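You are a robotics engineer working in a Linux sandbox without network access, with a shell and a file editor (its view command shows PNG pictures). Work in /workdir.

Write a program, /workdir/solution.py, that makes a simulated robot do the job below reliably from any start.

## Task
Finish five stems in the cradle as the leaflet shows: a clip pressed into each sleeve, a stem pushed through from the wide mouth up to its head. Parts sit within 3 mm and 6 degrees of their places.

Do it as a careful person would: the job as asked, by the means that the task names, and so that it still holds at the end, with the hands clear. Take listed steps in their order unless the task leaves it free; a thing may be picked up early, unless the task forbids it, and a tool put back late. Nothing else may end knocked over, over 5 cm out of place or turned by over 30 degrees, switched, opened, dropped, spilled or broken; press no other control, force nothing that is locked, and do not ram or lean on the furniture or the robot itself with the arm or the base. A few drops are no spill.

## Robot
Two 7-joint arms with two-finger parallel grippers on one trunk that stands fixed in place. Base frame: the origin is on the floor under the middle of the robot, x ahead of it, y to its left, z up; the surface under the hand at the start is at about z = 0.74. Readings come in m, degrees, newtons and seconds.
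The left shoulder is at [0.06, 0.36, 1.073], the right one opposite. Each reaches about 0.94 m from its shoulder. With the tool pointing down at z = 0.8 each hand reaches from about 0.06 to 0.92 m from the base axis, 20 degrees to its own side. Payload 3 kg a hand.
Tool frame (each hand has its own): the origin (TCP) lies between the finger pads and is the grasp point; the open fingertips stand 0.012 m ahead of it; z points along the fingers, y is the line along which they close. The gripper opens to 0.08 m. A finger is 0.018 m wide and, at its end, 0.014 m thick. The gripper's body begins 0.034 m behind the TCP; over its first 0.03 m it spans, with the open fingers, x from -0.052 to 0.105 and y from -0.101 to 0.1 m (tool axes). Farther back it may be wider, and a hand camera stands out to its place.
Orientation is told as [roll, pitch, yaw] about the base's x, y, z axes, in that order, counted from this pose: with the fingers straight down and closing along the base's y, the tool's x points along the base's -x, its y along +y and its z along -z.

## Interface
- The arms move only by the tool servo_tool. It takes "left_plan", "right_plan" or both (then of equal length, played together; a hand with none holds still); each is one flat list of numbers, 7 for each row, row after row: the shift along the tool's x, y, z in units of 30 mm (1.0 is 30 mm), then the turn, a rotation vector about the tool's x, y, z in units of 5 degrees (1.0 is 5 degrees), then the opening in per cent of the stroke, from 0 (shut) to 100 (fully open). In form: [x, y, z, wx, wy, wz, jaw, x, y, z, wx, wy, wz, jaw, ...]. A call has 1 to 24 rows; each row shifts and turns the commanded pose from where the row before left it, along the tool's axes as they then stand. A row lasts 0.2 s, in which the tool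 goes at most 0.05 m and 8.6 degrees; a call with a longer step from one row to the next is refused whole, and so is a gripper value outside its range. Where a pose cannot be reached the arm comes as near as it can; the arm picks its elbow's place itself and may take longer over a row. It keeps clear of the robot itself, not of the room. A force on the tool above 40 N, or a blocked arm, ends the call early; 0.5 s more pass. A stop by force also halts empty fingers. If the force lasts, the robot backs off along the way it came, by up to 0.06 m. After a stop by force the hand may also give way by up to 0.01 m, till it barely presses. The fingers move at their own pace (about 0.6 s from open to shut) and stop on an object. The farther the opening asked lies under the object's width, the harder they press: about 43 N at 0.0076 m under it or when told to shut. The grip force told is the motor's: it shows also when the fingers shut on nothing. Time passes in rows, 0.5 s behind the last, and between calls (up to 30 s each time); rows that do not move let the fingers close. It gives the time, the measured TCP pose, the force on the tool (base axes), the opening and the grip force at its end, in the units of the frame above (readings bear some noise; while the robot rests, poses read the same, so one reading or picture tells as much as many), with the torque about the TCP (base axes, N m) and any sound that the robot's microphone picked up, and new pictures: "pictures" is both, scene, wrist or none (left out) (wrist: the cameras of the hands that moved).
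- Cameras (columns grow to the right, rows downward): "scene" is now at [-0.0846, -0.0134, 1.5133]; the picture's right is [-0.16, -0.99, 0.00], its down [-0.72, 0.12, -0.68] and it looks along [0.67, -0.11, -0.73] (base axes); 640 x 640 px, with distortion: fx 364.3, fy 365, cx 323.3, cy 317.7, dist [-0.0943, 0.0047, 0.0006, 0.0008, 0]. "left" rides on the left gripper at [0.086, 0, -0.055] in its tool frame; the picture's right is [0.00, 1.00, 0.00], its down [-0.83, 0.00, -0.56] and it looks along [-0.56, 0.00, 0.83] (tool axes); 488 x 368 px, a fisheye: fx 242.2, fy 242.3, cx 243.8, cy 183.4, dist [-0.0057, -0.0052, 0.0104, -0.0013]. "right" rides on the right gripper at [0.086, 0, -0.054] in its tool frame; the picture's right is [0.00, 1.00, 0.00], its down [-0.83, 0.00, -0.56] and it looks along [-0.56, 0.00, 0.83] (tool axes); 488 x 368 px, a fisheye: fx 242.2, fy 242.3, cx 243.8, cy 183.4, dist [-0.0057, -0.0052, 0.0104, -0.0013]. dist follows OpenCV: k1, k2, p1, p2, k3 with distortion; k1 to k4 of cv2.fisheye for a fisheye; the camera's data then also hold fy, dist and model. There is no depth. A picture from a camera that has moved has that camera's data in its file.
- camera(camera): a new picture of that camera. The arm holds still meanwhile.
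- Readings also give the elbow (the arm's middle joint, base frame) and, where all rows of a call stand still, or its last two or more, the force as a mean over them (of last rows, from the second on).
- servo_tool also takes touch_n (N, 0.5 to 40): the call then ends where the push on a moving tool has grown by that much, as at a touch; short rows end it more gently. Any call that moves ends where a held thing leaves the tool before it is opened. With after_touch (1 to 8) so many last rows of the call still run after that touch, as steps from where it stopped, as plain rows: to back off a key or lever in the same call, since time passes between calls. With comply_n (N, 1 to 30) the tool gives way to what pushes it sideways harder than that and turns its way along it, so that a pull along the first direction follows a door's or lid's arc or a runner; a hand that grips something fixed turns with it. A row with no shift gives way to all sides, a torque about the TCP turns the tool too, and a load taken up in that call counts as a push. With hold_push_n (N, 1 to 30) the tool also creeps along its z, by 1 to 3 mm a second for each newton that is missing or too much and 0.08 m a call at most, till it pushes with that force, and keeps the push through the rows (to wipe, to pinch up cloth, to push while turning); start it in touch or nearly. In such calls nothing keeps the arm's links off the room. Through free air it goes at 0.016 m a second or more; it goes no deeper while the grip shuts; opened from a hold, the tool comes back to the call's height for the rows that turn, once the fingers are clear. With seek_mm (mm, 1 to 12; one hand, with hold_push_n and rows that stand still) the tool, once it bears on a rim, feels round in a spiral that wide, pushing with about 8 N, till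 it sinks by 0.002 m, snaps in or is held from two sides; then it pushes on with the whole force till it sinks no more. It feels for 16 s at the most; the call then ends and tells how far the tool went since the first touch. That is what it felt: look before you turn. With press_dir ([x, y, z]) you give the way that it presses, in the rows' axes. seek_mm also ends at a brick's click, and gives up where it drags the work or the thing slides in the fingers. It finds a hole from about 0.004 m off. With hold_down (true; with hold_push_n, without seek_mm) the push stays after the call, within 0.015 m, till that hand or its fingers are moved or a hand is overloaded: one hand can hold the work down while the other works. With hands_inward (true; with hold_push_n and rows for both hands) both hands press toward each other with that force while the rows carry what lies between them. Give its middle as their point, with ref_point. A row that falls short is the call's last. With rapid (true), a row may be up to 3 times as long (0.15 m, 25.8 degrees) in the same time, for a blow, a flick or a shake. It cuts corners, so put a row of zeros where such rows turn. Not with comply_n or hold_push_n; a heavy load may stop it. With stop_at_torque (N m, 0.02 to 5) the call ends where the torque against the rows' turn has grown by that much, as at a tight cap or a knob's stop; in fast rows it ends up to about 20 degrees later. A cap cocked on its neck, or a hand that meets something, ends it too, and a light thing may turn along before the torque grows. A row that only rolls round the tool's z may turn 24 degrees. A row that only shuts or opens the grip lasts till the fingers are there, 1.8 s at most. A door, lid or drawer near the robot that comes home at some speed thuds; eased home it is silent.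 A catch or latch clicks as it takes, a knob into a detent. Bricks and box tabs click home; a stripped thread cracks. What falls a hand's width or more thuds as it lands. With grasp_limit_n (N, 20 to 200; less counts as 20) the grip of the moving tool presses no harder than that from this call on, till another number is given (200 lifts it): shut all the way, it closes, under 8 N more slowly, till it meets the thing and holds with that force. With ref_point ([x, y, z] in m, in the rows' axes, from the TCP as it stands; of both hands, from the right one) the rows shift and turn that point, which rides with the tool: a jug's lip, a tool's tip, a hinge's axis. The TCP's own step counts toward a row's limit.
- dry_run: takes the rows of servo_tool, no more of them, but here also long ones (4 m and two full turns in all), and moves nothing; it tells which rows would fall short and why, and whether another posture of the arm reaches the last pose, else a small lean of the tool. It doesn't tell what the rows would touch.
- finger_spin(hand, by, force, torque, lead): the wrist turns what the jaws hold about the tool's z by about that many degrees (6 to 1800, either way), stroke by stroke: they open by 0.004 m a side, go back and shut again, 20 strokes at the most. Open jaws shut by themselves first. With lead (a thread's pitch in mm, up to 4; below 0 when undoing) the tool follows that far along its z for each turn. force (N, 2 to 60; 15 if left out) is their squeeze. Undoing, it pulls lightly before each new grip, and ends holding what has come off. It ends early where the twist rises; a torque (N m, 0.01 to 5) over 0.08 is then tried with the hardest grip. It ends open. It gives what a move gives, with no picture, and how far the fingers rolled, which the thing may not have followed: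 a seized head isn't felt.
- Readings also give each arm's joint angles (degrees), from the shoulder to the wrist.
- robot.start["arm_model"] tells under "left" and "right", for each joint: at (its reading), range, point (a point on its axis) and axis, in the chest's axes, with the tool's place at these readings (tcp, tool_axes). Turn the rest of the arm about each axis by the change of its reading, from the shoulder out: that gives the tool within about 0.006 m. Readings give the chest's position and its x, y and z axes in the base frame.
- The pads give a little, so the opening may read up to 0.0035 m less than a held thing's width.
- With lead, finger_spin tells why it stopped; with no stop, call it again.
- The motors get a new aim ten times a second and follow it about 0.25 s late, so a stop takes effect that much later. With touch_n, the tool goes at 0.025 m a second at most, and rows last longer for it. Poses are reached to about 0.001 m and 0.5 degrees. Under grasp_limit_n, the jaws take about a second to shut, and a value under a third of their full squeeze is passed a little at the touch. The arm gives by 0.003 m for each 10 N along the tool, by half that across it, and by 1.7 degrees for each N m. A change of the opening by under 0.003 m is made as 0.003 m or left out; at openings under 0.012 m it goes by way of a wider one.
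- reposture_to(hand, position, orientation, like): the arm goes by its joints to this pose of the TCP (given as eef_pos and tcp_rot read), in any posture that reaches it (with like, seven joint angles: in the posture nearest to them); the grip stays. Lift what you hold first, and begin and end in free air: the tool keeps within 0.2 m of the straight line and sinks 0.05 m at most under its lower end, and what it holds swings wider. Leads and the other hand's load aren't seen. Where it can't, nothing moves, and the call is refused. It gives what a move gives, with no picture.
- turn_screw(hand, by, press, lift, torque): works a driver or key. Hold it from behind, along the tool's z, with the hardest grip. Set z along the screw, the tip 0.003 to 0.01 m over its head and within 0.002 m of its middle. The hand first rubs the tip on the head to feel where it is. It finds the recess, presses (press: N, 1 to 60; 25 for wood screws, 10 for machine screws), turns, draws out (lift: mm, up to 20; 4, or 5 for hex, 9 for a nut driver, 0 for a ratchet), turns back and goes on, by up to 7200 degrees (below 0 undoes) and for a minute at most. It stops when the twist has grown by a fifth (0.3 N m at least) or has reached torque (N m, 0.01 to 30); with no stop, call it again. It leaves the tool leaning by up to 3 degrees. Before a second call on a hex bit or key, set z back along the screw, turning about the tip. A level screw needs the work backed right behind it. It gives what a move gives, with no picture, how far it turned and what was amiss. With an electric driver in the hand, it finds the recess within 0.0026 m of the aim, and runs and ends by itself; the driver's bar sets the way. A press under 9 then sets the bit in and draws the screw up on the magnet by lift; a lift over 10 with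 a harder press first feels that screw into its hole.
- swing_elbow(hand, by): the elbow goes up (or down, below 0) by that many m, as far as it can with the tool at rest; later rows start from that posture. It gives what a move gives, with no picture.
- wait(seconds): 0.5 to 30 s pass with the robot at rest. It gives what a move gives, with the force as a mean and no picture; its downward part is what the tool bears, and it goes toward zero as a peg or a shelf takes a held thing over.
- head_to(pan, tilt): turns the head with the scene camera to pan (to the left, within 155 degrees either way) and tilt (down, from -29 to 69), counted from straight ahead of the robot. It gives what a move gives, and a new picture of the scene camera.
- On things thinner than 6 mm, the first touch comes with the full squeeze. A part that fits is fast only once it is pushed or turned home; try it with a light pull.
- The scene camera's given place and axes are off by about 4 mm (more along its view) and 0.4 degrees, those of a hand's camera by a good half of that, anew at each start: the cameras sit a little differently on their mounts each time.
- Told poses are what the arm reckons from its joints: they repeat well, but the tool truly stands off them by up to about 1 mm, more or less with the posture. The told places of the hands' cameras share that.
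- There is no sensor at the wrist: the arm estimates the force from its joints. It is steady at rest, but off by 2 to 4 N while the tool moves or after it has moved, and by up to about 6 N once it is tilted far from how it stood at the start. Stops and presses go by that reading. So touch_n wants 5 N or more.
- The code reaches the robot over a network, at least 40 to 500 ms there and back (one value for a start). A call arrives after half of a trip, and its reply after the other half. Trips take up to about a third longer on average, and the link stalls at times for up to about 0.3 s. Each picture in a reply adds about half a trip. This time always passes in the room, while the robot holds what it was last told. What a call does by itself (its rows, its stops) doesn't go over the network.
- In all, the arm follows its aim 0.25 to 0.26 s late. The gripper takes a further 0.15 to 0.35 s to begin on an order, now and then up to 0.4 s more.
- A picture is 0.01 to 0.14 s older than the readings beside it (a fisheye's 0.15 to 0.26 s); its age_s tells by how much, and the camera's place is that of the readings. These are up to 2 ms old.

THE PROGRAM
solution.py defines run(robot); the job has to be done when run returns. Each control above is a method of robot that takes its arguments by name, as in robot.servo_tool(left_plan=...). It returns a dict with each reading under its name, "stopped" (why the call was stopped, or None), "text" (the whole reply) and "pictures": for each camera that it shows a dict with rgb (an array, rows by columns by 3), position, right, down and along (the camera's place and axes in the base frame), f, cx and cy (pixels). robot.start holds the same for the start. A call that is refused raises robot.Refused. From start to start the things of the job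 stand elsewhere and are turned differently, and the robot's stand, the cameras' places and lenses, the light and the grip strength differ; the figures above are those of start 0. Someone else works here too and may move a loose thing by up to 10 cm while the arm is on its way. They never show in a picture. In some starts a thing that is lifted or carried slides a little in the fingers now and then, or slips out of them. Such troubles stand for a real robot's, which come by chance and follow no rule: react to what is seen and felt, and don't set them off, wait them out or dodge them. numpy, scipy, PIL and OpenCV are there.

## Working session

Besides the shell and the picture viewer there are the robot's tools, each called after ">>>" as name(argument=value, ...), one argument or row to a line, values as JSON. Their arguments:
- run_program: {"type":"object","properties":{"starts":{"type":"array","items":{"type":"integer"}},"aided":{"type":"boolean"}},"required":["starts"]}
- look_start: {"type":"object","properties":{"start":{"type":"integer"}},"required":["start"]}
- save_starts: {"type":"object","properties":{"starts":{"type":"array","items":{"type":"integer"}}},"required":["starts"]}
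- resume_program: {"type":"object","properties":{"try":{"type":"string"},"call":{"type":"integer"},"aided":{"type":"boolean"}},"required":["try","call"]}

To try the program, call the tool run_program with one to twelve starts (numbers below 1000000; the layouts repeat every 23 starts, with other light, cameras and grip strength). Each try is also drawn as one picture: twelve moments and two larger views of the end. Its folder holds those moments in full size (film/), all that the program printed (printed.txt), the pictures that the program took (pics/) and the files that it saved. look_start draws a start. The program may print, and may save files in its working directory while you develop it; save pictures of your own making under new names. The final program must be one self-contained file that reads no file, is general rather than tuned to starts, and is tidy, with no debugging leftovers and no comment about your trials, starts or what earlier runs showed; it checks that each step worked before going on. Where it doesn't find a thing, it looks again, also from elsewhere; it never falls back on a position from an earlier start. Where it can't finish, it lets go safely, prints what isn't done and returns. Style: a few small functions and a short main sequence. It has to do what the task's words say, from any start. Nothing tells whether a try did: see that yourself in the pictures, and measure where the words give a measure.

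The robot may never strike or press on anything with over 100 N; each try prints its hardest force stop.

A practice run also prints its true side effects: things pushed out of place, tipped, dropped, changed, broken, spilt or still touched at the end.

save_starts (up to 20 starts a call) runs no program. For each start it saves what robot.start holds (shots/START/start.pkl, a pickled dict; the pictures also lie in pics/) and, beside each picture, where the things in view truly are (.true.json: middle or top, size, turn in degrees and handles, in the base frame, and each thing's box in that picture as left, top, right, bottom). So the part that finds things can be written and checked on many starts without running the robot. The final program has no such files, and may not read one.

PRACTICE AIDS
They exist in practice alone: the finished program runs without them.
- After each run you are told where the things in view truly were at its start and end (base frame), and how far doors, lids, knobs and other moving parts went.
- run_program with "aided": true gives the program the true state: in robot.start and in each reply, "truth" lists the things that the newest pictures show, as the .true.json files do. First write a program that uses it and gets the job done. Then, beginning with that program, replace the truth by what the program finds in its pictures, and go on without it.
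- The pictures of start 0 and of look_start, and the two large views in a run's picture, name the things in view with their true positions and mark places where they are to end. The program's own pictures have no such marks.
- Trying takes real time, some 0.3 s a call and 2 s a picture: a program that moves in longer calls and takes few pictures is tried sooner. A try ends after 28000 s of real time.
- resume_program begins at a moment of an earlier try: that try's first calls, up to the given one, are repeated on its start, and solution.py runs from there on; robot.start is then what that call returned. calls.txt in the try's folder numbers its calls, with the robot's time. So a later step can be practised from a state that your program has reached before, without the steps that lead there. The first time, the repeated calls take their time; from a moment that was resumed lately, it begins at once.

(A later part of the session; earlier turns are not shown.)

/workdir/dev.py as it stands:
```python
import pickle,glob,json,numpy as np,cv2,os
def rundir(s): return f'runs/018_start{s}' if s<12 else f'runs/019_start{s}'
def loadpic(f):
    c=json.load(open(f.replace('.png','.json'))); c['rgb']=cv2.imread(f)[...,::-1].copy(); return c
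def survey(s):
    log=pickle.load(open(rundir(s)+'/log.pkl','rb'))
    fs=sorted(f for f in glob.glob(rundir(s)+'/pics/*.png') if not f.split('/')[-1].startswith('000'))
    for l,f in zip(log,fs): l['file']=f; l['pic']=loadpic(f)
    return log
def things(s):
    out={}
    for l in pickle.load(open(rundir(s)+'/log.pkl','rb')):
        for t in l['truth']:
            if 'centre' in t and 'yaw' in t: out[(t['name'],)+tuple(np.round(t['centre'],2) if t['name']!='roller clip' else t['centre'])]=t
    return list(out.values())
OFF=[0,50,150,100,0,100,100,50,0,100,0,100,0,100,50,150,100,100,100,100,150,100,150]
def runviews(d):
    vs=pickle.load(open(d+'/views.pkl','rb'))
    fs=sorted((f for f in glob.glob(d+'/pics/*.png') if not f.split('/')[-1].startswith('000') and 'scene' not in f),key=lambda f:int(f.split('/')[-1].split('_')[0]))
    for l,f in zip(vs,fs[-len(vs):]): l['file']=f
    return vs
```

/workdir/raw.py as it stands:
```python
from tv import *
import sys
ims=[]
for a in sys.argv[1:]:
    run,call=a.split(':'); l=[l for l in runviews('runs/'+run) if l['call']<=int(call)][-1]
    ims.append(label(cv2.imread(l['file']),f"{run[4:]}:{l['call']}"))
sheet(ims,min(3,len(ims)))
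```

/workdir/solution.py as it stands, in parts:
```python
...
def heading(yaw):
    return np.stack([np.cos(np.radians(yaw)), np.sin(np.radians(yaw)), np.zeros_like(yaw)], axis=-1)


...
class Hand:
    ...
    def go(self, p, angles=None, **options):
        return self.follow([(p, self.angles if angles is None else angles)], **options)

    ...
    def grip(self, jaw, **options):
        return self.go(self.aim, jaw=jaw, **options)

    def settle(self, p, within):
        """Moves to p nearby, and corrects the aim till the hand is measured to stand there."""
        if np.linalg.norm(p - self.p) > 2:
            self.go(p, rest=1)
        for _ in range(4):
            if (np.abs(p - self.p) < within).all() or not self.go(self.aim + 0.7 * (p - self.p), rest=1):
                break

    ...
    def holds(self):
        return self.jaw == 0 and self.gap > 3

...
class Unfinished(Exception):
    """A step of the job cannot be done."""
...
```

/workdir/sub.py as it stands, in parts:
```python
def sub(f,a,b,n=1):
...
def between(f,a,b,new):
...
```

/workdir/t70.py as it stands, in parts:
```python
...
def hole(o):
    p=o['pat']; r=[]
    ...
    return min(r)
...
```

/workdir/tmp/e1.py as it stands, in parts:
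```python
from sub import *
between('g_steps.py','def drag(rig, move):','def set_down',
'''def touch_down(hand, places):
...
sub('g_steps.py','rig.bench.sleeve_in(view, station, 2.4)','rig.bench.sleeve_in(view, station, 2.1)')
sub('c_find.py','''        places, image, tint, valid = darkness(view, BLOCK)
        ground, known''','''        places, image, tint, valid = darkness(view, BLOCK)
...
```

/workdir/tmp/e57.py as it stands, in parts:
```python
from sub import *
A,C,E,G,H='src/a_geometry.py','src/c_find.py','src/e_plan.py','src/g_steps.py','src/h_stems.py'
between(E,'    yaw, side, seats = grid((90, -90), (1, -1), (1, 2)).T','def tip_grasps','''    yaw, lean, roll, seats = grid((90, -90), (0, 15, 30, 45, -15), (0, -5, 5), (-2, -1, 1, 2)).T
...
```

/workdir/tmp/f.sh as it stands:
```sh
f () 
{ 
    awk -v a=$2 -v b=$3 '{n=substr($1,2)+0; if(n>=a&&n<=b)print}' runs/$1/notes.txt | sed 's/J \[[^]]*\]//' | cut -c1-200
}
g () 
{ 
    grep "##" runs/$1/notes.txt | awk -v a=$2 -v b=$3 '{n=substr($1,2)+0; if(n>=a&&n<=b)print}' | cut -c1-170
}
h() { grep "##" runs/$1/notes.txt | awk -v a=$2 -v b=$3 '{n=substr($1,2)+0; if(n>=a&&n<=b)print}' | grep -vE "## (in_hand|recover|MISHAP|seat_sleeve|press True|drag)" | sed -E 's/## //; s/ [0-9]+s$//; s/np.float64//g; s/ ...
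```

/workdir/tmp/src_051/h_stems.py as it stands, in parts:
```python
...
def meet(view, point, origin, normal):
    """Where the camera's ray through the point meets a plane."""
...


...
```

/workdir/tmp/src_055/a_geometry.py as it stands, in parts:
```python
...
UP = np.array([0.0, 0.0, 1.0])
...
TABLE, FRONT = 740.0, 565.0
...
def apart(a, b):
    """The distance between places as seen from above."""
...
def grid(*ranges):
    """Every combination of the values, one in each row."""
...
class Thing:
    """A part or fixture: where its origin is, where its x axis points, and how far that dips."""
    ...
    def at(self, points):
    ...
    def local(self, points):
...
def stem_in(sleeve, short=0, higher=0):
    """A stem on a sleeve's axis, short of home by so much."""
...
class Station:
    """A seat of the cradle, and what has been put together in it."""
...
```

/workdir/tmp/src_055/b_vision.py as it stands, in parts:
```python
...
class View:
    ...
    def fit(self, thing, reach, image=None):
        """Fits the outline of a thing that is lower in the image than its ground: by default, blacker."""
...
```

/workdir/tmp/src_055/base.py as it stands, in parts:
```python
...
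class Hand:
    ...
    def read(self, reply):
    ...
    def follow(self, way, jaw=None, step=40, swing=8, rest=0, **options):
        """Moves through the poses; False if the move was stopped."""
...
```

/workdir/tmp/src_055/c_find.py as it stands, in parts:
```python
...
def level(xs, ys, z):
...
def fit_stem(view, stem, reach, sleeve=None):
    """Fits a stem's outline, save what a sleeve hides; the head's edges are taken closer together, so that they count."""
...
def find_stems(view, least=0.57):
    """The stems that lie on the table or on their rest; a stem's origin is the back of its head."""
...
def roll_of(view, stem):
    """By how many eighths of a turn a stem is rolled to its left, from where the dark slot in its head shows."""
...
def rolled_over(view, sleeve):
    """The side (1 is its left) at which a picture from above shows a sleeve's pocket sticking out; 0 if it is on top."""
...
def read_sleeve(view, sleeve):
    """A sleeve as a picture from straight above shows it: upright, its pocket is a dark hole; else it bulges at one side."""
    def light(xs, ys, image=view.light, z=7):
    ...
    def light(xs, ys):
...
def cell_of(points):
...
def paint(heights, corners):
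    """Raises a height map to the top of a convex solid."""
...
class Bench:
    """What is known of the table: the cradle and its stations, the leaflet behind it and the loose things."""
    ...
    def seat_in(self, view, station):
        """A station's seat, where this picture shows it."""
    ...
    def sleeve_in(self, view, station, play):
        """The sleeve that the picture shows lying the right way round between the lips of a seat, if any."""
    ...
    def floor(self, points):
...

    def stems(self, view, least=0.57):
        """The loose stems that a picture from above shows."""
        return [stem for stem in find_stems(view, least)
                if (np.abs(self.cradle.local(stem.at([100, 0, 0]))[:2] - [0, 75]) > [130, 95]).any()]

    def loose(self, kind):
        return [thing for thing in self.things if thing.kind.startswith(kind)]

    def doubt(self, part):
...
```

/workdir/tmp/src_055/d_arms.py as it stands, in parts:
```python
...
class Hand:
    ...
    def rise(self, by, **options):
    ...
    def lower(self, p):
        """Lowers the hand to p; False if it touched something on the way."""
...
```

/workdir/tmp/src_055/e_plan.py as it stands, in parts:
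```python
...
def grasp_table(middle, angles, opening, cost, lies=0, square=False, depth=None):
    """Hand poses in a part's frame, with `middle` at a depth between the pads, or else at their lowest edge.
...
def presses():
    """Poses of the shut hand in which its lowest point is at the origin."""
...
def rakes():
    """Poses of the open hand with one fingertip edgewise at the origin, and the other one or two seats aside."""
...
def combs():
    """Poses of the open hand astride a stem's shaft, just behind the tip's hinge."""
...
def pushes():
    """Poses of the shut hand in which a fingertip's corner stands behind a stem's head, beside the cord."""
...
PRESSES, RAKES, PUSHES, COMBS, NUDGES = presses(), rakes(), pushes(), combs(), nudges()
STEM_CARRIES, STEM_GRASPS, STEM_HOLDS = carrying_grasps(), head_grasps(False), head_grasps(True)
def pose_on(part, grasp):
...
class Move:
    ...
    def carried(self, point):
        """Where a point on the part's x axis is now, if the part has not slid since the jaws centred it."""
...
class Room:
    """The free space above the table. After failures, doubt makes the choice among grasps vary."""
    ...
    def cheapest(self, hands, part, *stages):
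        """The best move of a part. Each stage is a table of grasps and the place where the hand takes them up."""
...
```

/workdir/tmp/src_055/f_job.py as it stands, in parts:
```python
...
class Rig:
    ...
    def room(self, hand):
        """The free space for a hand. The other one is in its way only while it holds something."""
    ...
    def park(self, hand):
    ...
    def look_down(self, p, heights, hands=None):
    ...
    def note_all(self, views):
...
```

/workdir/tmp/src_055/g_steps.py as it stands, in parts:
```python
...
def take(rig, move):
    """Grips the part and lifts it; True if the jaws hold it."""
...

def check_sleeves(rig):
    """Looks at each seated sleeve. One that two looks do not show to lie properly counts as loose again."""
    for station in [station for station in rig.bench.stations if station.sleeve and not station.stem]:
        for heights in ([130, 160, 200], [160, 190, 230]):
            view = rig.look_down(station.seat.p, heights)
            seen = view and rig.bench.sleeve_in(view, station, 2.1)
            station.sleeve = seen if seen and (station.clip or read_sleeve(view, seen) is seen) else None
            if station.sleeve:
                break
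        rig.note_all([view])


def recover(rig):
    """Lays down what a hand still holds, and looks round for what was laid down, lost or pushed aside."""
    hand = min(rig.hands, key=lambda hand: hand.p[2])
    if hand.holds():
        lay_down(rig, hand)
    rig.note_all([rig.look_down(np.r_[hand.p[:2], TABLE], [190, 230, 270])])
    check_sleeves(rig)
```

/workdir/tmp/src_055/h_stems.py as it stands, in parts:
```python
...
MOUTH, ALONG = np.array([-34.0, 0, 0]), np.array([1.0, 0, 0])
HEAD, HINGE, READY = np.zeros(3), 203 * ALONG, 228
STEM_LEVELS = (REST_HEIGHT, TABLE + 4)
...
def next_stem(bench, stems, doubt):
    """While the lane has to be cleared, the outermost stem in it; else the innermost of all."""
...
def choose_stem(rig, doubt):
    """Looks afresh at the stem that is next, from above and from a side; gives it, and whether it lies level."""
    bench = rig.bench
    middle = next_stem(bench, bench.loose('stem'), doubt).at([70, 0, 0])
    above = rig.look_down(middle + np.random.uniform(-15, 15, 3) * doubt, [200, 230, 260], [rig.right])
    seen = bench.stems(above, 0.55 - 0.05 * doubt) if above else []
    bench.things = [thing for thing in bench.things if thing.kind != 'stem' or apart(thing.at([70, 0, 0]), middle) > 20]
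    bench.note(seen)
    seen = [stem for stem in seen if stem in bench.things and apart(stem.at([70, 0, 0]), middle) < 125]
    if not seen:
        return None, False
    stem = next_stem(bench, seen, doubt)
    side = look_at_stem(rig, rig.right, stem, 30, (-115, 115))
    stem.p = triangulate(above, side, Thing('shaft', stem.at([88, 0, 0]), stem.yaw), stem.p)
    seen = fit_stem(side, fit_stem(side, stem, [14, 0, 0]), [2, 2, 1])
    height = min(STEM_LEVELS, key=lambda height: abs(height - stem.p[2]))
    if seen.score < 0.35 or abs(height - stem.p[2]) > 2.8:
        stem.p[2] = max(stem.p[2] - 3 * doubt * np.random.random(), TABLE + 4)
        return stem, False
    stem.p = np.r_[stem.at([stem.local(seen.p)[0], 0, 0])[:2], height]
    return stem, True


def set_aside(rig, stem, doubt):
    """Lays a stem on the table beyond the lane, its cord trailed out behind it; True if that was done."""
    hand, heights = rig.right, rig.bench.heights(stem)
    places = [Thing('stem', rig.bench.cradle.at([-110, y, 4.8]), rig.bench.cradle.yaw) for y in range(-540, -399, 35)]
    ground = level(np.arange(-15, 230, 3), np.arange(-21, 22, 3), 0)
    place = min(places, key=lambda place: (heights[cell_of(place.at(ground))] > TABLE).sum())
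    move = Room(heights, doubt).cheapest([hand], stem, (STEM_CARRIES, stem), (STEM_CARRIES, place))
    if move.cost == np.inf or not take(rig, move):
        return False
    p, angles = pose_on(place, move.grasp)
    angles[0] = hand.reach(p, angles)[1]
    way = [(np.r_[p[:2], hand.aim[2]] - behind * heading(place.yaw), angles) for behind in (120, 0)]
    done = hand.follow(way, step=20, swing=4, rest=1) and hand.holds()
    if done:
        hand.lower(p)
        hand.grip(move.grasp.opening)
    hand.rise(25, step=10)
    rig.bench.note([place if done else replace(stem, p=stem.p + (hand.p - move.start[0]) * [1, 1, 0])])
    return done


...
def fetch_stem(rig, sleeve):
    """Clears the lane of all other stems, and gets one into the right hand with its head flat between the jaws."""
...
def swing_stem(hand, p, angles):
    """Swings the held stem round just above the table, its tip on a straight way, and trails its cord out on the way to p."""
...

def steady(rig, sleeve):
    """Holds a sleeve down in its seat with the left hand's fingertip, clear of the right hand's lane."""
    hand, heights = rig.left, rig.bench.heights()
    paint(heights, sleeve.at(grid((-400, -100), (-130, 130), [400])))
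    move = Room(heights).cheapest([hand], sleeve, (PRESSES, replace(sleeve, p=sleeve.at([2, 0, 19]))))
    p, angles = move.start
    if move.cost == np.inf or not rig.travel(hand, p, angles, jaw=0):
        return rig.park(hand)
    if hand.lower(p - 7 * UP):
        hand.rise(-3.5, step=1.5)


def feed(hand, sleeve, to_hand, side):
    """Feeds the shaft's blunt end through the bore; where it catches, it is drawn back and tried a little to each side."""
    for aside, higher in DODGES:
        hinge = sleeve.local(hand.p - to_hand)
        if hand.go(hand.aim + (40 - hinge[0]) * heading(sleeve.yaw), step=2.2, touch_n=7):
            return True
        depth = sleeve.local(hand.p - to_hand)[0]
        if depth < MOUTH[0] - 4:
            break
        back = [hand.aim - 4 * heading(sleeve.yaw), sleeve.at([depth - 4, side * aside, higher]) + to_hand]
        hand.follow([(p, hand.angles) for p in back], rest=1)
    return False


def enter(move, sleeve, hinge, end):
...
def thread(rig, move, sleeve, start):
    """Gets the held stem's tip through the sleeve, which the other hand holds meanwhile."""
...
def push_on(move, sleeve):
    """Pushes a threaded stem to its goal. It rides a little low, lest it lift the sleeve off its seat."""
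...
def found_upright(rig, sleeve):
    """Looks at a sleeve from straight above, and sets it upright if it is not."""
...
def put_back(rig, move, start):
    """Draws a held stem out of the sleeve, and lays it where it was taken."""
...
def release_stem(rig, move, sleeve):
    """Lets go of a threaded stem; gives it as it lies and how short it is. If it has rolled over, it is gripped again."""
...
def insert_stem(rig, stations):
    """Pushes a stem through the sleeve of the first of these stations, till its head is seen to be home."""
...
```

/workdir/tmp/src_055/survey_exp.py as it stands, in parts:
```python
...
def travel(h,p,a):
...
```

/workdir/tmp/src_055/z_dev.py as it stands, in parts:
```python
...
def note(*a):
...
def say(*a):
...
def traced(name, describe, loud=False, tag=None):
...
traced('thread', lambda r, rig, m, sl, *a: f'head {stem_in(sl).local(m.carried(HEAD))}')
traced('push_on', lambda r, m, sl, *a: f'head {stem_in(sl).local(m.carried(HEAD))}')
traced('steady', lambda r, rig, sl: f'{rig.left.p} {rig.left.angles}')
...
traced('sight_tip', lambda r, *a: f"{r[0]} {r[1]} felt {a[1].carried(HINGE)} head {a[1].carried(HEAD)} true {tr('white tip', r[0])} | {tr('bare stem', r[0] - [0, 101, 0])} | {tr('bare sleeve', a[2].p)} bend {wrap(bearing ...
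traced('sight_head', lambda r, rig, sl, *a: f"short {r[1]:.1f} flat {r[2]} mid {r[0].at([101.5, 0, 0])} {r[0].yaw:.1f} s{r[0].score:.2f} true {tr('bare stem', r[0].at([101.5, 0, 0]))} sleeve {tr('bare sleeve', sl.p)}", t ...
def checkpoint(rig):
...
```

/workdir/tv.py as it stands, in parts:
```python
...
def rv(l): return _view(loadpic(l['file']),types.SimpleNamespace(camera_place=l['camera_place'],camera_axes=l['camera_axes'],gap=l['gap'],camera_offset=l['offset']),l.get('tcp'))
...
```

```bash
cd /workdir; grep -n "def runviews" -A14 dev.py tv.py | head -30; cat > t90.py <<'E'
from tv import *
import zlib,base64,sys
def bench_of(f):
    st=pickle.loads(zlib.decompress(base64.b64decode(open(f).read()))); B=Bench(); B.cradle=Thing(*st['cradle']); B.things=[Thing(*t) for t in st['things']]
    B.stations=[Station(Thing(*a), b and Thing(*b), c, d) for a,b,c,d in st['stations']]; B.leaflet,B.fixed,B.in_the_way=st['leaflet'],st['fixed'],st['in_the_way']; return B
if __name__=='__main__':
    B=bench_of('runs/055_start28/cp_431.txt'); print([(t.kind,t.at([101,0,0]).round(),round(t.yaw),round(t.score,2)) for t in B.things])
    for l in runviews('runs/055_start28'):
        if 431<l['call']<615 and l['tag']=='stem':
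            v=rv(l); print(l['call'],v.place.round(),[(t.at([101,0,0]).round().tolist()[:2],round(t.yaw),round(float(t.score),2)) for t in B.stems(v,0.5)])
E
python t90.py | cut -c1-260
```

```text
dev.py:17:def runviews(d):
dev.py-18-    vs=pickle.load(open(d+'/views.pkl','rb'))
dev.py-19-    fs=sorted((f for f in glob.glob(d+'/pics/*.png') if not f.split('/')[-1].startswith('000') and 'scene' not in f),key=lambda f:int(f.split('/')[-1].split('_')[0]))
dev.py-20-    for l,f in zip(vs,fs[-len(vs):]): l['file']=f
dev.py-21-    return vs
[('stem', array([ 666., -230.,  755.]), -1, 0.71), ('stem', array([ 668., -158.,  755.]), 2, 0.74), ('stem', array([ 664., -265.,  755.]), -2, 0.75), ('stem', array([ 663., -301.,  755.]), -4, 0.76), ('clip', array([932.,  15., 766.]), 0, 0.22), ('clip', array
435 [ 634. -299.  956.] [([665.0, -301.0], -4, 0.75), ([666.0, -264.0], -2, 0.71), ([667.0, -192.0], 0, 0.56), ([666.0, -228.0], -1, 0.63)]
439 [ 602. -181.  890.] [([666.0, -194.0], 0, 0.69), ([666.0, -230.0], -1, 0.7), ([665.0, -266.0], -2, 0.7), ([665.0, -302.0], -4, 0.69)]
462 [ 639. -264.  958.] [([663.0, -265.0], -2, 0.75), ([665.0, -157.0], 2, 0.52), ([664.0, -229.0], -1, 0.7), ([665.0, -193.0], 0, 0.59), ([758.0, -493.0], -2, 0.67)]
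466 [ 596. -149.  890.] [([666.0, -194.0], 0, 0.69), ([666.0, -230.0], -1, 0.64), ([665.0, -266.0], -2, 0.62)]
481 [ 634. -231.  955.] [([665.0, -157.0], 2, 0.56), ([664.0, -229.0], -1, 0.74), ([665.0, -193.0], 0, 0.64)]
485 [ 594. -114.  890.] [([667.0, -158.0], 2, 0.69), ([666.0, -194.0], 0, 0.65), ([666.0, -230.0], -1, 0.68)]
500 [ 636. -193.  957.] [([665.0, -157.0], 2, 0.67), ([664.0, -193.0], 0, 0.72), ([758.0, -391.0], 1, 0.7), ([758.0, -424.0], 1, 0.68)]
504 [ 594. -309.  890.] [([666.0, -192.0], 1, 0.51)]
507 [ 629. -199.  962.] [([666.0, -156.0], 2, 0.7), ([665.0, -192.0], 0, 0.74)]
511 [ 595. -308.  890.] [([666.0, -192.0], 0, 0.54)]
514 [ 635. -198.  949.] [([666.0, -157.0], 2, 0.67), ([665.0, -192.0], 0, 0.72), ([758.0, -423.0], 1, 0.59)]
518 [ 594. -308.  890.] [([666.0, -192.0], 1, 0.54)]
521 [ 620. -165.  944.] [([665.0, -157.0], 2, 0.73), ([665.0, -193.0], 0, 0.75)]
525 [ 595. -309.  889.] [([665.0, -192.0], 0, 0.52)]
528 [ 652. -183.  973.] [([666.0, -156.0], 2, 0.7), ([665.0, -192.0], 0, 0.71)]
532 [ 595. -308.  889.] [([665.0, -192.0], 1, 0.52)]
535 [ 619. -155.  946.] [([665.0, -157.0], 2, 0.74), ([665.0, -192.0], 0, 0.76)]
539 [ 596. -308.  890.] [([666.0, -192.0], 0, 0.52)]
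542 [ 653. -202.  971.] [([666.0, -156.0], 2, 0.67), ([665.0, -192.0], 0, 0.71), ([759.0, -391.0], 1, 0.66)]
546 [ 595. -308.  890.] [([666.0, -192.0], 0, 0.54)]
549 [ 624. -198.  982.] [([666.0, -156.0], 2, 0.73), ([665.0, -192.0], 0, 0.76), ([758.0, -392.0], 1, 0.62)]
553 [ 595. -308.  890.] [([666.0, -192.0], 0, 0.51)]
556 [ 607. -214.  953.] [([666.0, -156.0], 2, 0.66), ([666.0, -192.0], 0, 0.73)]
560 [ 600. -275.  890.] [([665.0, -193.0], 0, 0.54)]
563 [ 615. -184.  969.] [([666.0, -157.0], 2, 0.74), ([665.0, -193.0], 0, 0.76)]
567 [ 596. -308.  889.] [([666.0, -192.0], 0, 0.53)]
570 [ 660. -222.  968.] [([666.0, -156.0], 2, 0.59), ([666.0, -192.0], 0, 0.66), ([759.0, -392.0], 1, 0.64)]
574 [ 595. -308.  889.] [([666.0, -192.0], 0, 0.52)]
589 [ 731. -365.  943.] [([763.0, -498.0], -2, 0.66)]
592 [ 630. -156.  954.] [([665.0, -158.0], 2, 0.74), ([758.0, -356.0], 1, 0.71)]
596 [ 598. -277.  890.] []
612 [ 730. -359.  955.] [([762.0, -433.0], 1, 0.67), ([764.0, -468.0], 1, 0.69), ([763.0, -498.0], -2, 0.67), ([732.0, -224.0], 90, 0.53)]
```

```bash
cd /workdir; python raw.py 055_start28:589 055_start28:612 055_start28:1588
```

```text
(no output)
```

View /workdir/tmp/m.png

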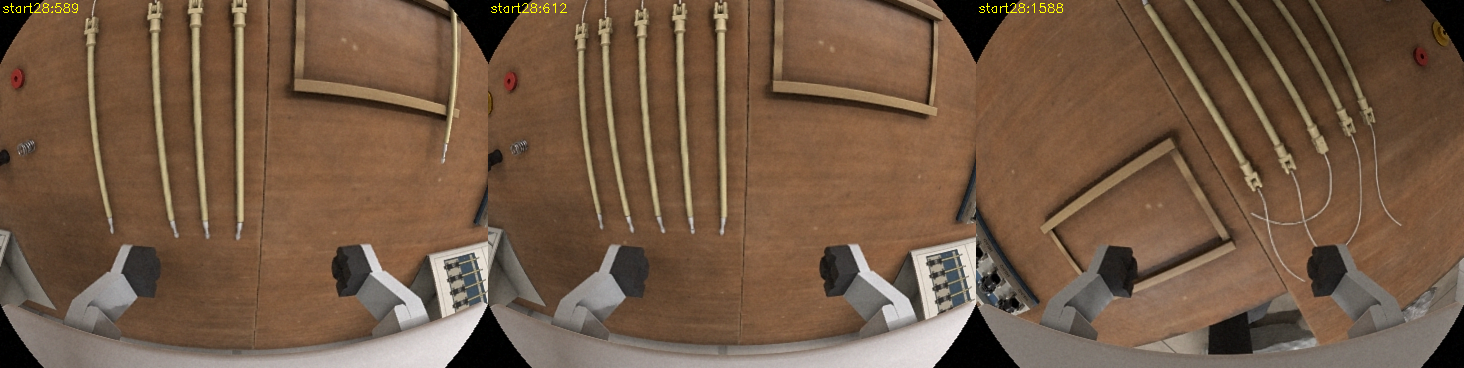

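```bash
cd /workdir; . tmp/f.sh; f 055_start28 587 589 | cut -c1-120; cat > t91.py <<'E'
from t90 import *
# roll readings and sleeve offsets in all head views
rows=[]
for run in sorted(glob.glob('runs/055_*')):
    cps=sorted(glob.glob(run+'/cp_*.txt'),key=lambda f:int(f.split('cp_')[1][:-4])); B=bench_of(cps[-1])
    for l in runviews(run):
        if l['tag']!='head': continue
        v=rv(l); st=min(B.stations,key=lambda s:abs(s.seat.p[0]-v.place[0]))
        ts=[t for t in l['truth'] if t['name']=='bare stem' and abs(t['centre'][0]*1000-st.seat.p[0])<10 and t['centre'][2]>0.765]
        sl=[t for t in l['truth'] if t['name']=='bare sleeve' and abs(t['centre'][0]*1000-st.seat.p[0])<10]
        if not ts or not sl: continue
        t=ts[0]; short=st.seat.p[1]+52-t['centre'][1]*1000
        seat=B.seat_in(v,st); seen=v.fit(seat,[8,3,3]); stem=stem_in(seen,short)
        for reach in ([20,2,0],[2,2,1]): stem=fit_stem(v,stem,reach,seen)
        print(run[-7:],l['call'],'h%d'%(v.place[2]-775),'off',seat.local(seen.p)[:2],'s%.2f'%seen.score,'true y',round(sl[0]['centre'][1]*1000),sl[0]['tilt'],'rolled',rolled_over(v,seen),'| short %.1f s%.2f'%(-stem_in(seen).local(stem.p)[0],stem.score),'roll',roll_of(v,stem),'t',t['tilt'])
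E
python t91.py > tmp/t91.txt; wc -l tmp/t91.txt; awk '{print}' tmp/t91.txt | grep -vE "rolled 0 .* roll 0 t 0$"; python - <<'E'
import re,numpy as np
v=[float(re.search(r'off \[ *(-?[\d.]+)',l)[1]) for l in open('/workdir/tmp/t91.txt') if re.search(r'rolled 0 .* roll 0 t 0$',l)]
print(np.percentile(v,[0,5,50,95,100]))
E
```

```text
[587] r 7 [ 804.3 -362.9  876.4] [0.3 9.9 0.6] F [-0.4 -1.   0.6] gap 80.0    
[588] r 2 [ 804.3 -363.1  876.5] [0.2 9.9 0.5] F [-0.5 -1.   0.5] gap 80.0    
[589] ## choose_stem n6 NONE true [ 666 -157  755] y2 t0 | [ 760 -367  744] y0 t0 | [ 759 -402  744] y0 t0 | [ 760 -436 
88 tmp/t91.txt
start25 493 h120 off [ 0.2 -0.9] s0.59 true y 84 0 rolled -1 | short 81.8 s0.69 roll 0 t 3
start25 497 h120 off [ 1.2 -0.7] s0.72 true y 84 0 rolled 0 | short 75.6 s0.56 roll 0 t 3
start28 665 h119 off [ 7.5 -0.4] s0.57 true y 34 0 rolled 0 | short 59.4 s0.62 roll 3 t 37
start28 1645 h119 off [0.7 0.3] s0.38 true y 34 47 rolled 1 | short 59.5 s0.60 roll 0 t 17
start28 1648 h120 off [1.5 0.4] s0.48 true y 34 47 rolled 1 | short 57.6 s0.52 roll 0 t 17
start28 1665 h140 off [6.8 1.6] s0.39 true y 34 46 rolled 1 | short 58.3 s0.53 roll 0 t 13
start28 1669 h120 off [1.2 1.4] s0.40 true y 34 46 rolled 1 | short 57.4 s0.48 roll 0 t 13
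start28 1679 h191 off [7.2 2.2] s0.41 true y 34 45 rolled 0 | short 60.1 s0.63 roll 0 t 10
start28 1683 h120 off [1.1 1.3] s0.41 true y 34 45 rolled 1 | short 57.4 s0.50 roll 0 t 10
start28 1693 h121 off [7.2 1.2] s0.38 true y 34 46 rolled 1 | short 58.5 s0.57 roll 0 t 2
start28 1697 h121 off [1.1 1.5] s0.41 true y 34 46 rolled 1 | short 57.5 s0.53 roll 0 t 2
start35 682 h118 off [ 9.2 -0.5] s0.63 true y -61 3 rolled 0 | short 11.2 s0.57 roll 0 t 3
start44 509 h120 off [ 3.1 -0.2] s0.57 true y 34 0 rolled 0 | short 6.4 s0.73 roll 1 t 45
start44 520 h120 off [ 4.4 -0.6] s0.57 true y 34 0 rolled 0 | short 4.8 s0.67 roll 1 t 45
start44 530 h120 off [ 1.7 -0.1] s0.60 true y 34 0 rolled 0 | short 5.0 s0.68 roll 1 t 45
start45 704 h120 off [ 3.4 -0.6] s0.60 true y 84 0 rolled 0 | short 83.9 s0.68 roll 0 t 3
[0.3   2.51  3.1   7.275 9.1  ]
```

```bash
cd /workdir; cat > t91.py <<'E'
from t90 import *
import sys
for run in sorted(glob.glob('runs/055_*')+glob.glob('runs/051_*')+glob.glob('runs/049_*')):
    cps=sorted(glob.glob(run+'/cp_*.txt'),key=lambda f:int(f.split('cp_')[1][:-4]))
    if not cps or not os.path.exists(run+'/views.pkl'): continue
    B=bench_of(cps[-1]); out=[]
    for l in runviews(run):
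        if l['tag']!='head': continue
        v=rv(l); st=min(B.stations,key=lambda s:abs(s.seat.p[0]-v.place[0]))
        ts=[t for t in l['truth'] if t['name']=='bare stem' and abs(t['centre'][0]*1000-st.seat.p[0])<10 and t['centre'][2]>0.765]
        if not ts or not st.sleeve or st.seat.p[1]+52-ts[0]['centre'][1]*1000>12: continue
        seen=v.fit(st.sleeve,[7,3,2]); out.append('%s%.1f'%(l['hand'][0],st.sleeve.local(seen.p)[0]))
    print(run[5:],' '.join(out))
E
python t91.py
```

```text
049_start11 r0.8 r1.1 r0.7 r0.4 r1.9 r1.3
049_start12 
049_start13 
049_start16 r0.1 r0.1 r0.9 r0.7 r0.1
049_start17 r2.2 r2.0 r1.4 r0.1 r1.9
049_start18 
049_start8 r0.8 r0.6 r0.4 r1.0 r0.8
049_start9 r1.5 r1.2 r1.3 r1.9 r1.6 r1.4
051_start11 
051_start12 
051_start13 
051_start18 
051_start20 
051_start22 
055_start25 r-0.8 r0.6 r-0.5 r0.4 r0.4
055_start26 r0.1 r0.9 r0.8 r0.8 r0.7
055_start28 
055_start29 r1.4 r0.5 r-0.1 r0.0 r0.4
055_start34 r0.7 r0.0 r-0.4 r0.7 r0.2
055_start35 r0.9 r1.5 r0.3 r6.4 r7.2 r7.1 r7.0 r7.1 r0.1
055_start36 r1.6 r1.7 r1.1 r0.6 r1.6
055_start41 r1.6 r1.5 r1.5 r0.4 r-0.1 r1.1
055_start42 r1.6 r1.8 r1.7 r0.3 r-0.0
055_start43 r1.0 r1.4 r1.4 r0.9 r1.5
055_start44 r0.7 r0.7 r0.6
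055_start45 r1.3 r1.4 r1.6 r1.4 r1.3 r1.0
```

```bash
cd /workdir; cat > tmp/e3.py <<'E'
from sub import *
# ---- stems: choice and setting aside
sub('h_stems.py','''    middle = next_stem(bench, bench.loose('stem'), doubt).at([70, 0, 0])
''','''    middle = next_stem(bench, bench.loose('stem'), doubt).at(NECK)
''')
sub('h_stems.py',"apart(thing.at([70, 0, 0]), middle) > 20]","apart(thing.at(NECK), middle) > 20]")
sub('h_stems.py',"apart(stem.at([70, 0, 0]), middle) < 125]","apart(stem.at(NECK), middle) < 125]")
sub('h_stems.py',"HEAD, HINGE, READY = np.zeros(3), 203 * ALONG, 228","HEAD, NECK, HINGE, READY = np.zeros(3), 45 * ALONG, 203 * ALONG, 228")
between('c_find.py','    def stems(self','    def loose(self','''    def stems(self, view, least=0.57):
        """The loose stems that a picture from above shows; away from their rest, they lie on the table."""
        stems = [stem for stem in find_stems(view, least)
                 if (np.abs(self.cradle.local(stem.at([100, 0, 0]))[:2] - [0, 75]) > [130, 95]).any()]
        return [stem if self.floor(stem.at([110, 0, 0])) > TABLE else replace(stem, p=view.meet(stem.p, (TABLE + 4) * UP))
                for stem in stems]

''')
sub('h_stems.py','''    place = min(places, key=lambda place: (heights[cell_of(place.at(ground))] > TABLE).sum())
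    move = Room(heights, doubt).cheapest([hand], stem, (STEM_CARRIES, stem), (STEM_CARRIES, place))
    if move.cost == np.inf or not take(rig, move):
        return False
    p, angles = pose_on(place, move.grasp)
''','''    moves = [room.cheapest([hand], stem, (STEM_CARRIES, stem), (STEM_CARRIES, place)) for place in places]
    move = min(moves, key=lambda move: (move.cost == np.inf, (heights[cell_of(move.goal.at(ground))] > TABLE).sum()))
    if move.cost == np.inf or not take(rig, move):
        return False
    place = move.goal
    p, angles = pose_on(place, move.grasp)
''')
sub('h_stems.py','''    ground = level(np.arange(-15''','''    room, ground = Room(heights, doubt), level(np.arange(-15''')
# ---- fingertip actions move to the steps
between('h_stems.py','def steady(rig, sleeve):','def feed(','')
sub('g_steps.py','def check_sleeves(rig):','''def steady(rig, sleeve):
    """Holds a sleeve down in its seat with the left hand's fingertip, clear of the right hand's lane."""
    hand, heights = rig.left, rig.bench.heights()
    paint(heights, sleeve.at(grid((-400, -100), (-130, 130), [400])))
    move = Room(heights).cheapest([hand], sleeve, (PRESSES, replace(sleeve, p=sleeve.at([2, 0, 19]))))
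    p, angles = move.start
    if move.cost == np.inf or not rig.travel(hand, p, angles, jaw=0):
        return rig.park(hand)
    if hand.lower(p - 7 * UP):
        hand.rise(-3.5, step=1.5)


def rub(rig, sleeve, shifts):
    """Moves a fingertip through these shifts, in the sleeve's axes, while it bears on the sleeve's clip."""
    steady(rig, sleeve)
    rig.left.follow([(rig.left.aim + sleeve.at(shift) - sleeve.p, rig.left.angles) for shift in shifts], step=1.5, rest=1)
    rig.left.rise(20, step=10)


def slide_back(rig, sleeve, place):
    """Slides a sleeve that has ridden up on a lip of its seat back to its place."""
    back = sleeve.local(place.p)[0]
    rub(rig, sleeve, [(back + 2 * np.sign(back), 0, 0), (back, 0, 0)])


def check_sleeves(rig):''')
between('g_steps.py','def check_sleeves(rig):','def recover(','''def check_sleeves(rig):
    """Looks at each seated sleeve. One that is not seen to lie properly, nor can be slid back, counts as loose again."""
    bench = rig.bench
    for station in [station for station in bench.stations if station.sleeve and not station.stem]:
        for attempt in range(2 + 2 * station.clip):
            view = rig.look_down(station.seat.p, np.array([130, 160, 200]) + 30 * (attempt % 2))
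            seen = view and bench.sleeve_in(view, station, 2.1 + 0.3 * attempt)
            station.sleeve = seen if seen and read_sleeve(view, seen, station.clip) is seen else None
            if station.sleeve:
                break
            if station.clip and view and (seen := bench.sleeve_in(view, station, 7)):
                if not found_upright(rig, seen):
                    continue
                slide_back(rig, seen, bench.seat_in(view, station))
        rig.note_all([view])


''')
E
grep -n "def read_sleeve" -A16 src/c_find.py | head -3; grep -c . src/h_stems.py
```

```text
173:def read_sleeve(view, sleeve):
174-    """A sleeve as a picture from straight above shows it: upright, its pocket is a dark hole; else it bulges at one side."""
175-    def light(xs, ys, image=view.light, z=7):
292
```

```bash
cd /workdir; cat > t92.py <<'E'
from t90 import *
n=0; offs=[]
for run in sorted(glob.glob('runs/055_*')+glob.glob('runs/05[012]_*')+glob.glob('runs/049_*')):
    cps=sorted(glob.glob(run+'/cp_*.txt'),key=lambda f:int(f.split('cp_')[1][:-4]))
    if not cps or not os.path.exists(run+'/views.pkl'): continue
    B=bench_of(cps[-1])
    for l in runviews(run):
        if l['tag'] or l['gap']<70: continue
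        cam=l['tcp']
        v=None
        if not (cam[2]<900 and 560<cam[0]<900 and abs(cam[1]-B.cradle.p[1])<110): continue
        v=rv(l); st=min(B.stations,key=lambda s:apart(s.seat.p,v.place))
        if apart(st.seat.p,v.place)>6: continue
        tr=lambda name:[t for t in l['truth'] if t['name']==name and apart(np.array(t['centre'])*1000,st.seat.p)<12]
        sl=tr('bare sleeve'); cl=tr('roller clip')
        if not sl or not cl: continue
        seen=B.sleeve_in(v,st,9); n+=1
        if not seen: print(run,l['call'],'unseen',sl[0]['centre'],sl[0]['tilt']); continue
        side=rolled_over(v,seen); off=B.seat_in(v,st).local(seen.p)[0]; offs.append(off)
        if side or sl[0]['tilt'] or abs(off)>1.7: print(run,l['call'],side,'t',sl[0]['tilt'],'off %.1f s%.2f'%(off,seen.score),sl[0]['centre'])
print(n,np.percentile(offs,[1,10,50,90,99]))
E
python t92.py
```

```text
runs/052_start20 1203 0 t 2 off -2.2 s0.68 [0.68, 0.08, 0.777]
runs/052_start6 906 0 t 0 off 1.7 s0.55 [0.815, 0.034, 0.776]
runs/055_start29 386 0 t 0 off 1.7 s0.54 [0.77, 0.034, 0.776]
runs/055_start41 431 0 t 0 off 1.8 s0.63 [0.77, 0.034, 0.776]
runs/055_start41 434 0 t 0 off 1.8 s0.62 [0.725, 0.034, 0.776]
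runs/055_start43 324 0 t 0 off 1.9 s0.68 [0.86, 0.084, 0.776]
runs/055_start43 327 0 t 0 off 1.8 s0.67 [0.815, 0.084, 0.776]
runs/055_start43 330 0 t 0 off 1.7 s0.66 [0.77, 0.084, 0.776]
131 [-0.8 -0.1  0.6  1.5  1.8]
```

```bash
cd /workdir; python - <<'E'
s=open('tmp/e3.py').read()
s=s[:s.index("sub('g_steps.py','def check_sleeves(rig):'")]
s+='''
between('h_stems.py','def push_on(','def push_home(','')
between('g_steps.py','def check_sleeves(rig):','def recover(',"""def steady(rig, sleeve):
    \\"\\"\\"Holds a sleeve down in its seat with the left hand's fingertip, clear of the right hand's lane.\\"\\"\\"
    hand, heights = rig.left, rig.bench.heights()
    paint(heights, sleeve.at(grid((-400, -100), (-130, 130), [400])))
    move = Room(heights).cheapest([hand], sleeve, (PRESSES, replace(sleeve, p=sleeve.at([2, 0, 19]))))
    p, angles = move.start
    if move.cost == np.inf or not rig.travel(hand, p, angles, jaw=0):
        return rig.park(hand)
    if hand.lower(p - 7 * UP):
        hand.rise(-3.5, step=1.5)


def rub(rig, sleeve, shifts):
    \\"\\"\\"Moves a fingertip through these shifts, in the sleeve's axes, while it bears on the sleeve's clip.\\"\\"\\"
    steady(rig, sleeve)
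    rig.left.follow([(rig.left.aim + sleeve.at(shift) - sleeve.p, rig.left.angles) for shift in shifts], step=1.5, rest=1)
    rig.left.rise(20, step=10)


def brush(rig, move):
    \\"\\"\\"Moves a finger slowly from the move's start to its end, so that it turns what it meets.\\"\\"\\"
    hand, (p, angles) = move.hand, move.start
    if move.cost < np.inf and rig.travel(hand, p, angles, jaw=move.grasp.opening) and hand.lower(p):
        hand.follow([(hand.aim + move.end[0] - p + rise * UP, hand.angles) for rise in (0, 7)], step=1.5)
    hand.rise(20, step=10)


def set_upright(rig, sleeve, side):
    \\"\\"\\"Turns a sleeve that has rolled over in its seat upright again: a pad pushes its pocket on top, a fingertip settles it.\\"\\"\\"
    stages = [(NUDGES, Thing('pad', sleeve.at([1.5, side * off, 3]), sleeve.yaw - side * 90)) for off in (13.5, 6)]
    brush(rig, Room(np.maximum(rig.bench.fixed, rig.bench.leaflet)).cheapest(rig.hands, sleeve, *stages))
    rub(rig, sleeve, [(0, -side * by, 0) for by in (4, -2, 0)])


def check_sleeve(rig, station):
    \\"\\"\\"Looks at a seated sleeve; with a clip in it, it is put right where it lies. Else it may count as loose again.\\"\\"\\"
    for attempt in range(2 + 2 * station.clip):
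        view = rig.look_down(station.seat.p, np.array([130, 160, 200]) + 30 * (attempt % 2))
        seen = view and rig.bench.sleeve_in(view, station, 9)
        if not seen:
            continue
        back = seen.local(rig.bench.seat_in(view, station).p)[0]
        if abs(back) < 2 + 0.3 * attempt and read_sleeve(view, seen, station.clip) is seen:
            break
        if station.clip and (side := rolled_over(view, seen)):
            set_upright(rig, seen, side)
        elif station.clip:
            rub(rig, seen, [(back + 2 * np.sign(back), 0, 0), (back, 0, 0)])
        seen = None
    station.sleeve = seen
    rig.note_all([view])


def check_sleeves(rig):
    for station in rig.bench.stations:
        if station.sleeve and not station.stem:
            check_sleeve(rig, station)


""")
sub('c_find.py',"[6, 5, 6]) for flip","[8, 5, 6]) for flip")
between('c_find.py','def read_sleeve(','    def light(',"""def read_sleeve(view, sleeve, clipped):
    \\"\\"\\"A sleeve as a picture from straight above shows it: upright, an empty pocket is a dark hole; else it bulges at one side.\\"\\"\\"
""")
sub('c_find.py',"    if min(hole[:4].mean(), hole[4:].mean()) > 0.03:","    if min(hole[:4].mean(), hole[4:].mean()) > 0.03 if not clipped else not rolled_over(view, sleeve):")
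sub('g_steps.py',"read_sleeve(view, seen)\\n","read_sleeve(view, seen, bench.clipped_astray())\\n")
sub('c_find.py','    def seat_in(self',"""    def clipped_astray(self):
        return any(station.clip and not station.sleeve for station in self.stations)

    def seat_in(self""")
between('h_stems.py','def push_home(','def put_back(',"""def push_on(move, sleeve):
    \\"\\"\\"Pushes a threaded stem to its goal and lets go; gives how short it is. It rides a little low, lest it lift the sleeve.\\"\\"\\"
    hand, forward = move.hand, heading(sleeve.yaw)
    near = move.goal.p - 14 * forward + hand.p - move.carried(HEAD)
    aim = near + hand.aim - hand.p - 0.5 * UP
    if any(hand.holds() and hand.go(aim, touch_n=7) for _ in range(2)):
        hand.settle(near, 0.6)
        hand.go(hand.aim + 17 * forward, step=2, touch_n=7)
    short = -stem_in(sleeve).local(move.carried(HEAD))[0]
    hand.grip(17)
    hand.go(hand.aim - 25 * hand.axes[:, 2], step=8)
    return short


def push_home(rig, sleeve, stem):
    \\"\\"\\"Pushes the stem on with a fingertip, till its head is felt to meet the sleeve.\\"\\"\\"
    behind = replace(stem, p=stem.at([-6, 0, 0]))
    move = Room(rig.bench.heights()).cheapest([rig.right, rig.left], stem, (PUSHES, behind), (PUSHES, stem_in(sleeve, 3)))
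    hand, (p, angles) = move.hand, move.start
    if move.cost < np.inf and rig.travel(hand, p, angles, jaw=0) and hand.lower(p):
        hand.go(hand.aim + move.end[0] - p + 7 * heading(sleeve.yaw), touch_n=6)
        hand.go(hand.p - 3 * heading(sleeve.yaw))
    hand.rise(25, step=10)


def lay_flat(rig, stem, side, height):
    \\"\\"\\"Wipes a fingertip across a threaded stem's head, from the side to which it has rolled.\\"\\"\\"
    stages = [(WIPES, replace(stem, p=stem.at([0, side * aside, height]))) for aside in (16, -4)]
    brush(rig, Room(rig.bench.heights()).cheapest(rig.hands, stem, *stages))


def bring_home(rig, station, short):
    \\"\\"\\"Looks at a threaded stem and puts right what is amiss, till it is seen to be home in a sleeve that lies properly.\\"\\"\\"
    for attempt in range(12):
        view = rig.look_down(stem_in(station.sleeve, short).at([15, 0, 0]), np.array([120, 150, 190]) + 20 * (attempt % 3))
        if not view:
            continue
        sleeve, stem = view.fit(station.sleeve, [8, 3, 2]), stem_in(station.sleeve, short)
        for reach in ([20 + 5 * attempt, 2, 0], [2, 2, 1]):
            stem = fit_stem(view, stem, reach, sleeve)
        if sleeve.score < 0.4 or apart(sleeve.p, station.sleeve.p) > 3.5 or rolled_over(view, sleeve):
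            check_sleeve(rig, station)
            if not station.sleeve:
                raise Unfinished('a sleeve has left its seat with a stem in it')
        elif stem.score > 0.4:
            short, roll = -stem_in(sleeve).local(stem.p)[0], roll_of(view, stem)
            if roll and short > 2.5:
                lay_flat(rig, stem, 1 if roll == 1 else -1, 2.6 - 0.3 * attempt - max(short - 55, 0) / 8)
            elif short > min(1.8 + 0.2 * attempt, 2.5):
                push_home(rig, sleeve, stem)
                short = 0
            else:
                return
    raise Unfinished('a stem does not go home')


""")
between('h_stems.py','def release_stem(','',"""def insert_stem(rig, stations):
    \\"\\"\\"Pushes a stem through the sleeve of the first of these stations, till its head is seen to be home.\\"\\"\\"
    station, sleeve = stations[0], stations[0].sleeve
    move = fetch_stem(rig, sleeve)
    start = move.end[0] + stem_in(sleeve, READY).p - move.goal.p
    try:
        if not swing_stem(move.hand, start, move.end[1]):
            raise Mishap
        thread(rig, move, sleeve, start)
    except Mishap:
        put_back(rig, move, start)
        raise
    bring_home(rig, station, push_on(move, sleeve))
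    station.stem = True
""")
sub('e_plan.py','def nudges():',"""def wipes():
    \\"\\"\\"Poses of the shut, leaning hand in which the fingertips' lowest edge lies along x, through the origin.\\"\\"\\"
    yaw, lean, along = grid((90, -90), (25, 35, 45), (-6, 0)).T
    table = grasp_table(np.outer(along, [1, 0, 0]), np.c_[yaw, lean, 0 * yaw], 0.0, abs(lean - 35) / 15 - along / 4)
    return table


def nudges():""")
sub('e_plan.py',"PRESSES, RAKES, PUSHES, COMBS, NUDGES = presses(), rakes(), pushes(), combs(), nudges()","PRESSES, RAKES, PUSHES, WIPES, COMBS, NUDGES = presses(), rakes(), pushes(), wipes(), combs(), nudges()")
sub('e_plan.py',"    table = grasp_table(np.outer(along, [1, 0, 0]), np.c_[yaw, lean, 0 * yaw], 0.0, abs(lean - 35) / 15 - along / 4)\\n    return table","    return grasp_table(np.outer(along, [1, 0, 0]), np.c_[yaw, lean, 0 * yaw], 0.0, abs(lean - 35) / 15 - along / 4)")
'''
open('tmp/e3.py','w').write(s)
E
PYTHONPATH=. python tmp/e3.py && python - <<'E'
s=open('/workdir/src/z_dev.py').read()
i=s.index("traced('sight_head'"); j=s.index('\n',i)
s=s[:i]+'''_roll_of = roll_of
def roll_of(view, stem):
    r = _roll_of(view, stem); note('## head', f"roll {r} mid {stem.at([101.5, 0, 0])} s{stem.score:.2f} true {tr('bare stem', stem.at([101.5, 0, 0]))} sleeve {tr('bare sleeve', stem.at([60, 0, 0]))}"); return r
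traced('bring_home', lambda *a: '', tag=lambda *a: 'head')
traced('push_home', lambda *a: '')
traced('lay_flat', lambda r, rig, st, *a: str(a), loud=True)
traced('rub', lambda r, rig, sl, sh: str(np.array(sh)[0]), loud=True)'''+s[j:]
s=s.replace('''traced('push_on', lambda r, m, sl, *a: f'head {stem_in(sl).local(m.carried(HEAD))}')''','''traced('push_on', lambda r, m, sl, *a: f'short {r:.1f}')''')
open('/workdir/src/z_dev.py','w').write(s)
E
cat > mkresume.py <<'E'
import sys
# mkresume.py run cp [extra file] -> tmp/x_res.py
run,cp=sys.argv[1:3]
open('tmp/x_res.py','w').write("CP='"+open(f'runs/{run}/cp_{cp}.txt').read()+"'\n"+(open(sys.argv[3]).read() if len(sys.argv)>3 else ''))
E
cat > tmp/x_home.py <<'E'
def assemble(rig):
    st = [s for s in rig.bench.stations if not s.stem][0]
    bring_home(rig, st, 5); say('home')
E
python mkresume.py 055_start44 530 tmp/x_home.py; ./build.sh src/z_dev.py tmp/x_res.py; python - <<'E'
import solution as S, numpy as np
np.set_printoptions(precision=1,suppress=True)
print(S.WIPES.tcp, S.WIPES.angles)
E
```

```text
1936 solution.py
[[-6.  -2.8 14.6]
 [-0.  -2.8 14.6]
 [-6.  -0.2 14.8]
 [-0.  -0.2 14.8]
 [-6.   2.3 14.6]
 [-0.   2.3 14.6]
 [-6.   2.8 14.6]
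 [-0.   2.8 14.6]
 [-6.   0.2 14.8]
 [-0.   0.2 14.8]
 [-6.  -2.3 14.6]
 [-0.  -2.3 14.6]] [[ 90.  25.   0.]
 [ 90.  25.   0.]
 [ 90.  35.   0.]
 [ 90.  35.   0.]
 [ 90.  45.   0.]
 [ 90.  45.   0.]
 [-90.  25.  -0.]
 [-90.  25.  -0.]
 [-90.  35.  -0.]
 [-90.  35.  -0.]
 [-90.  45.  -0.]
 [-90.  45.  -0.]]
```

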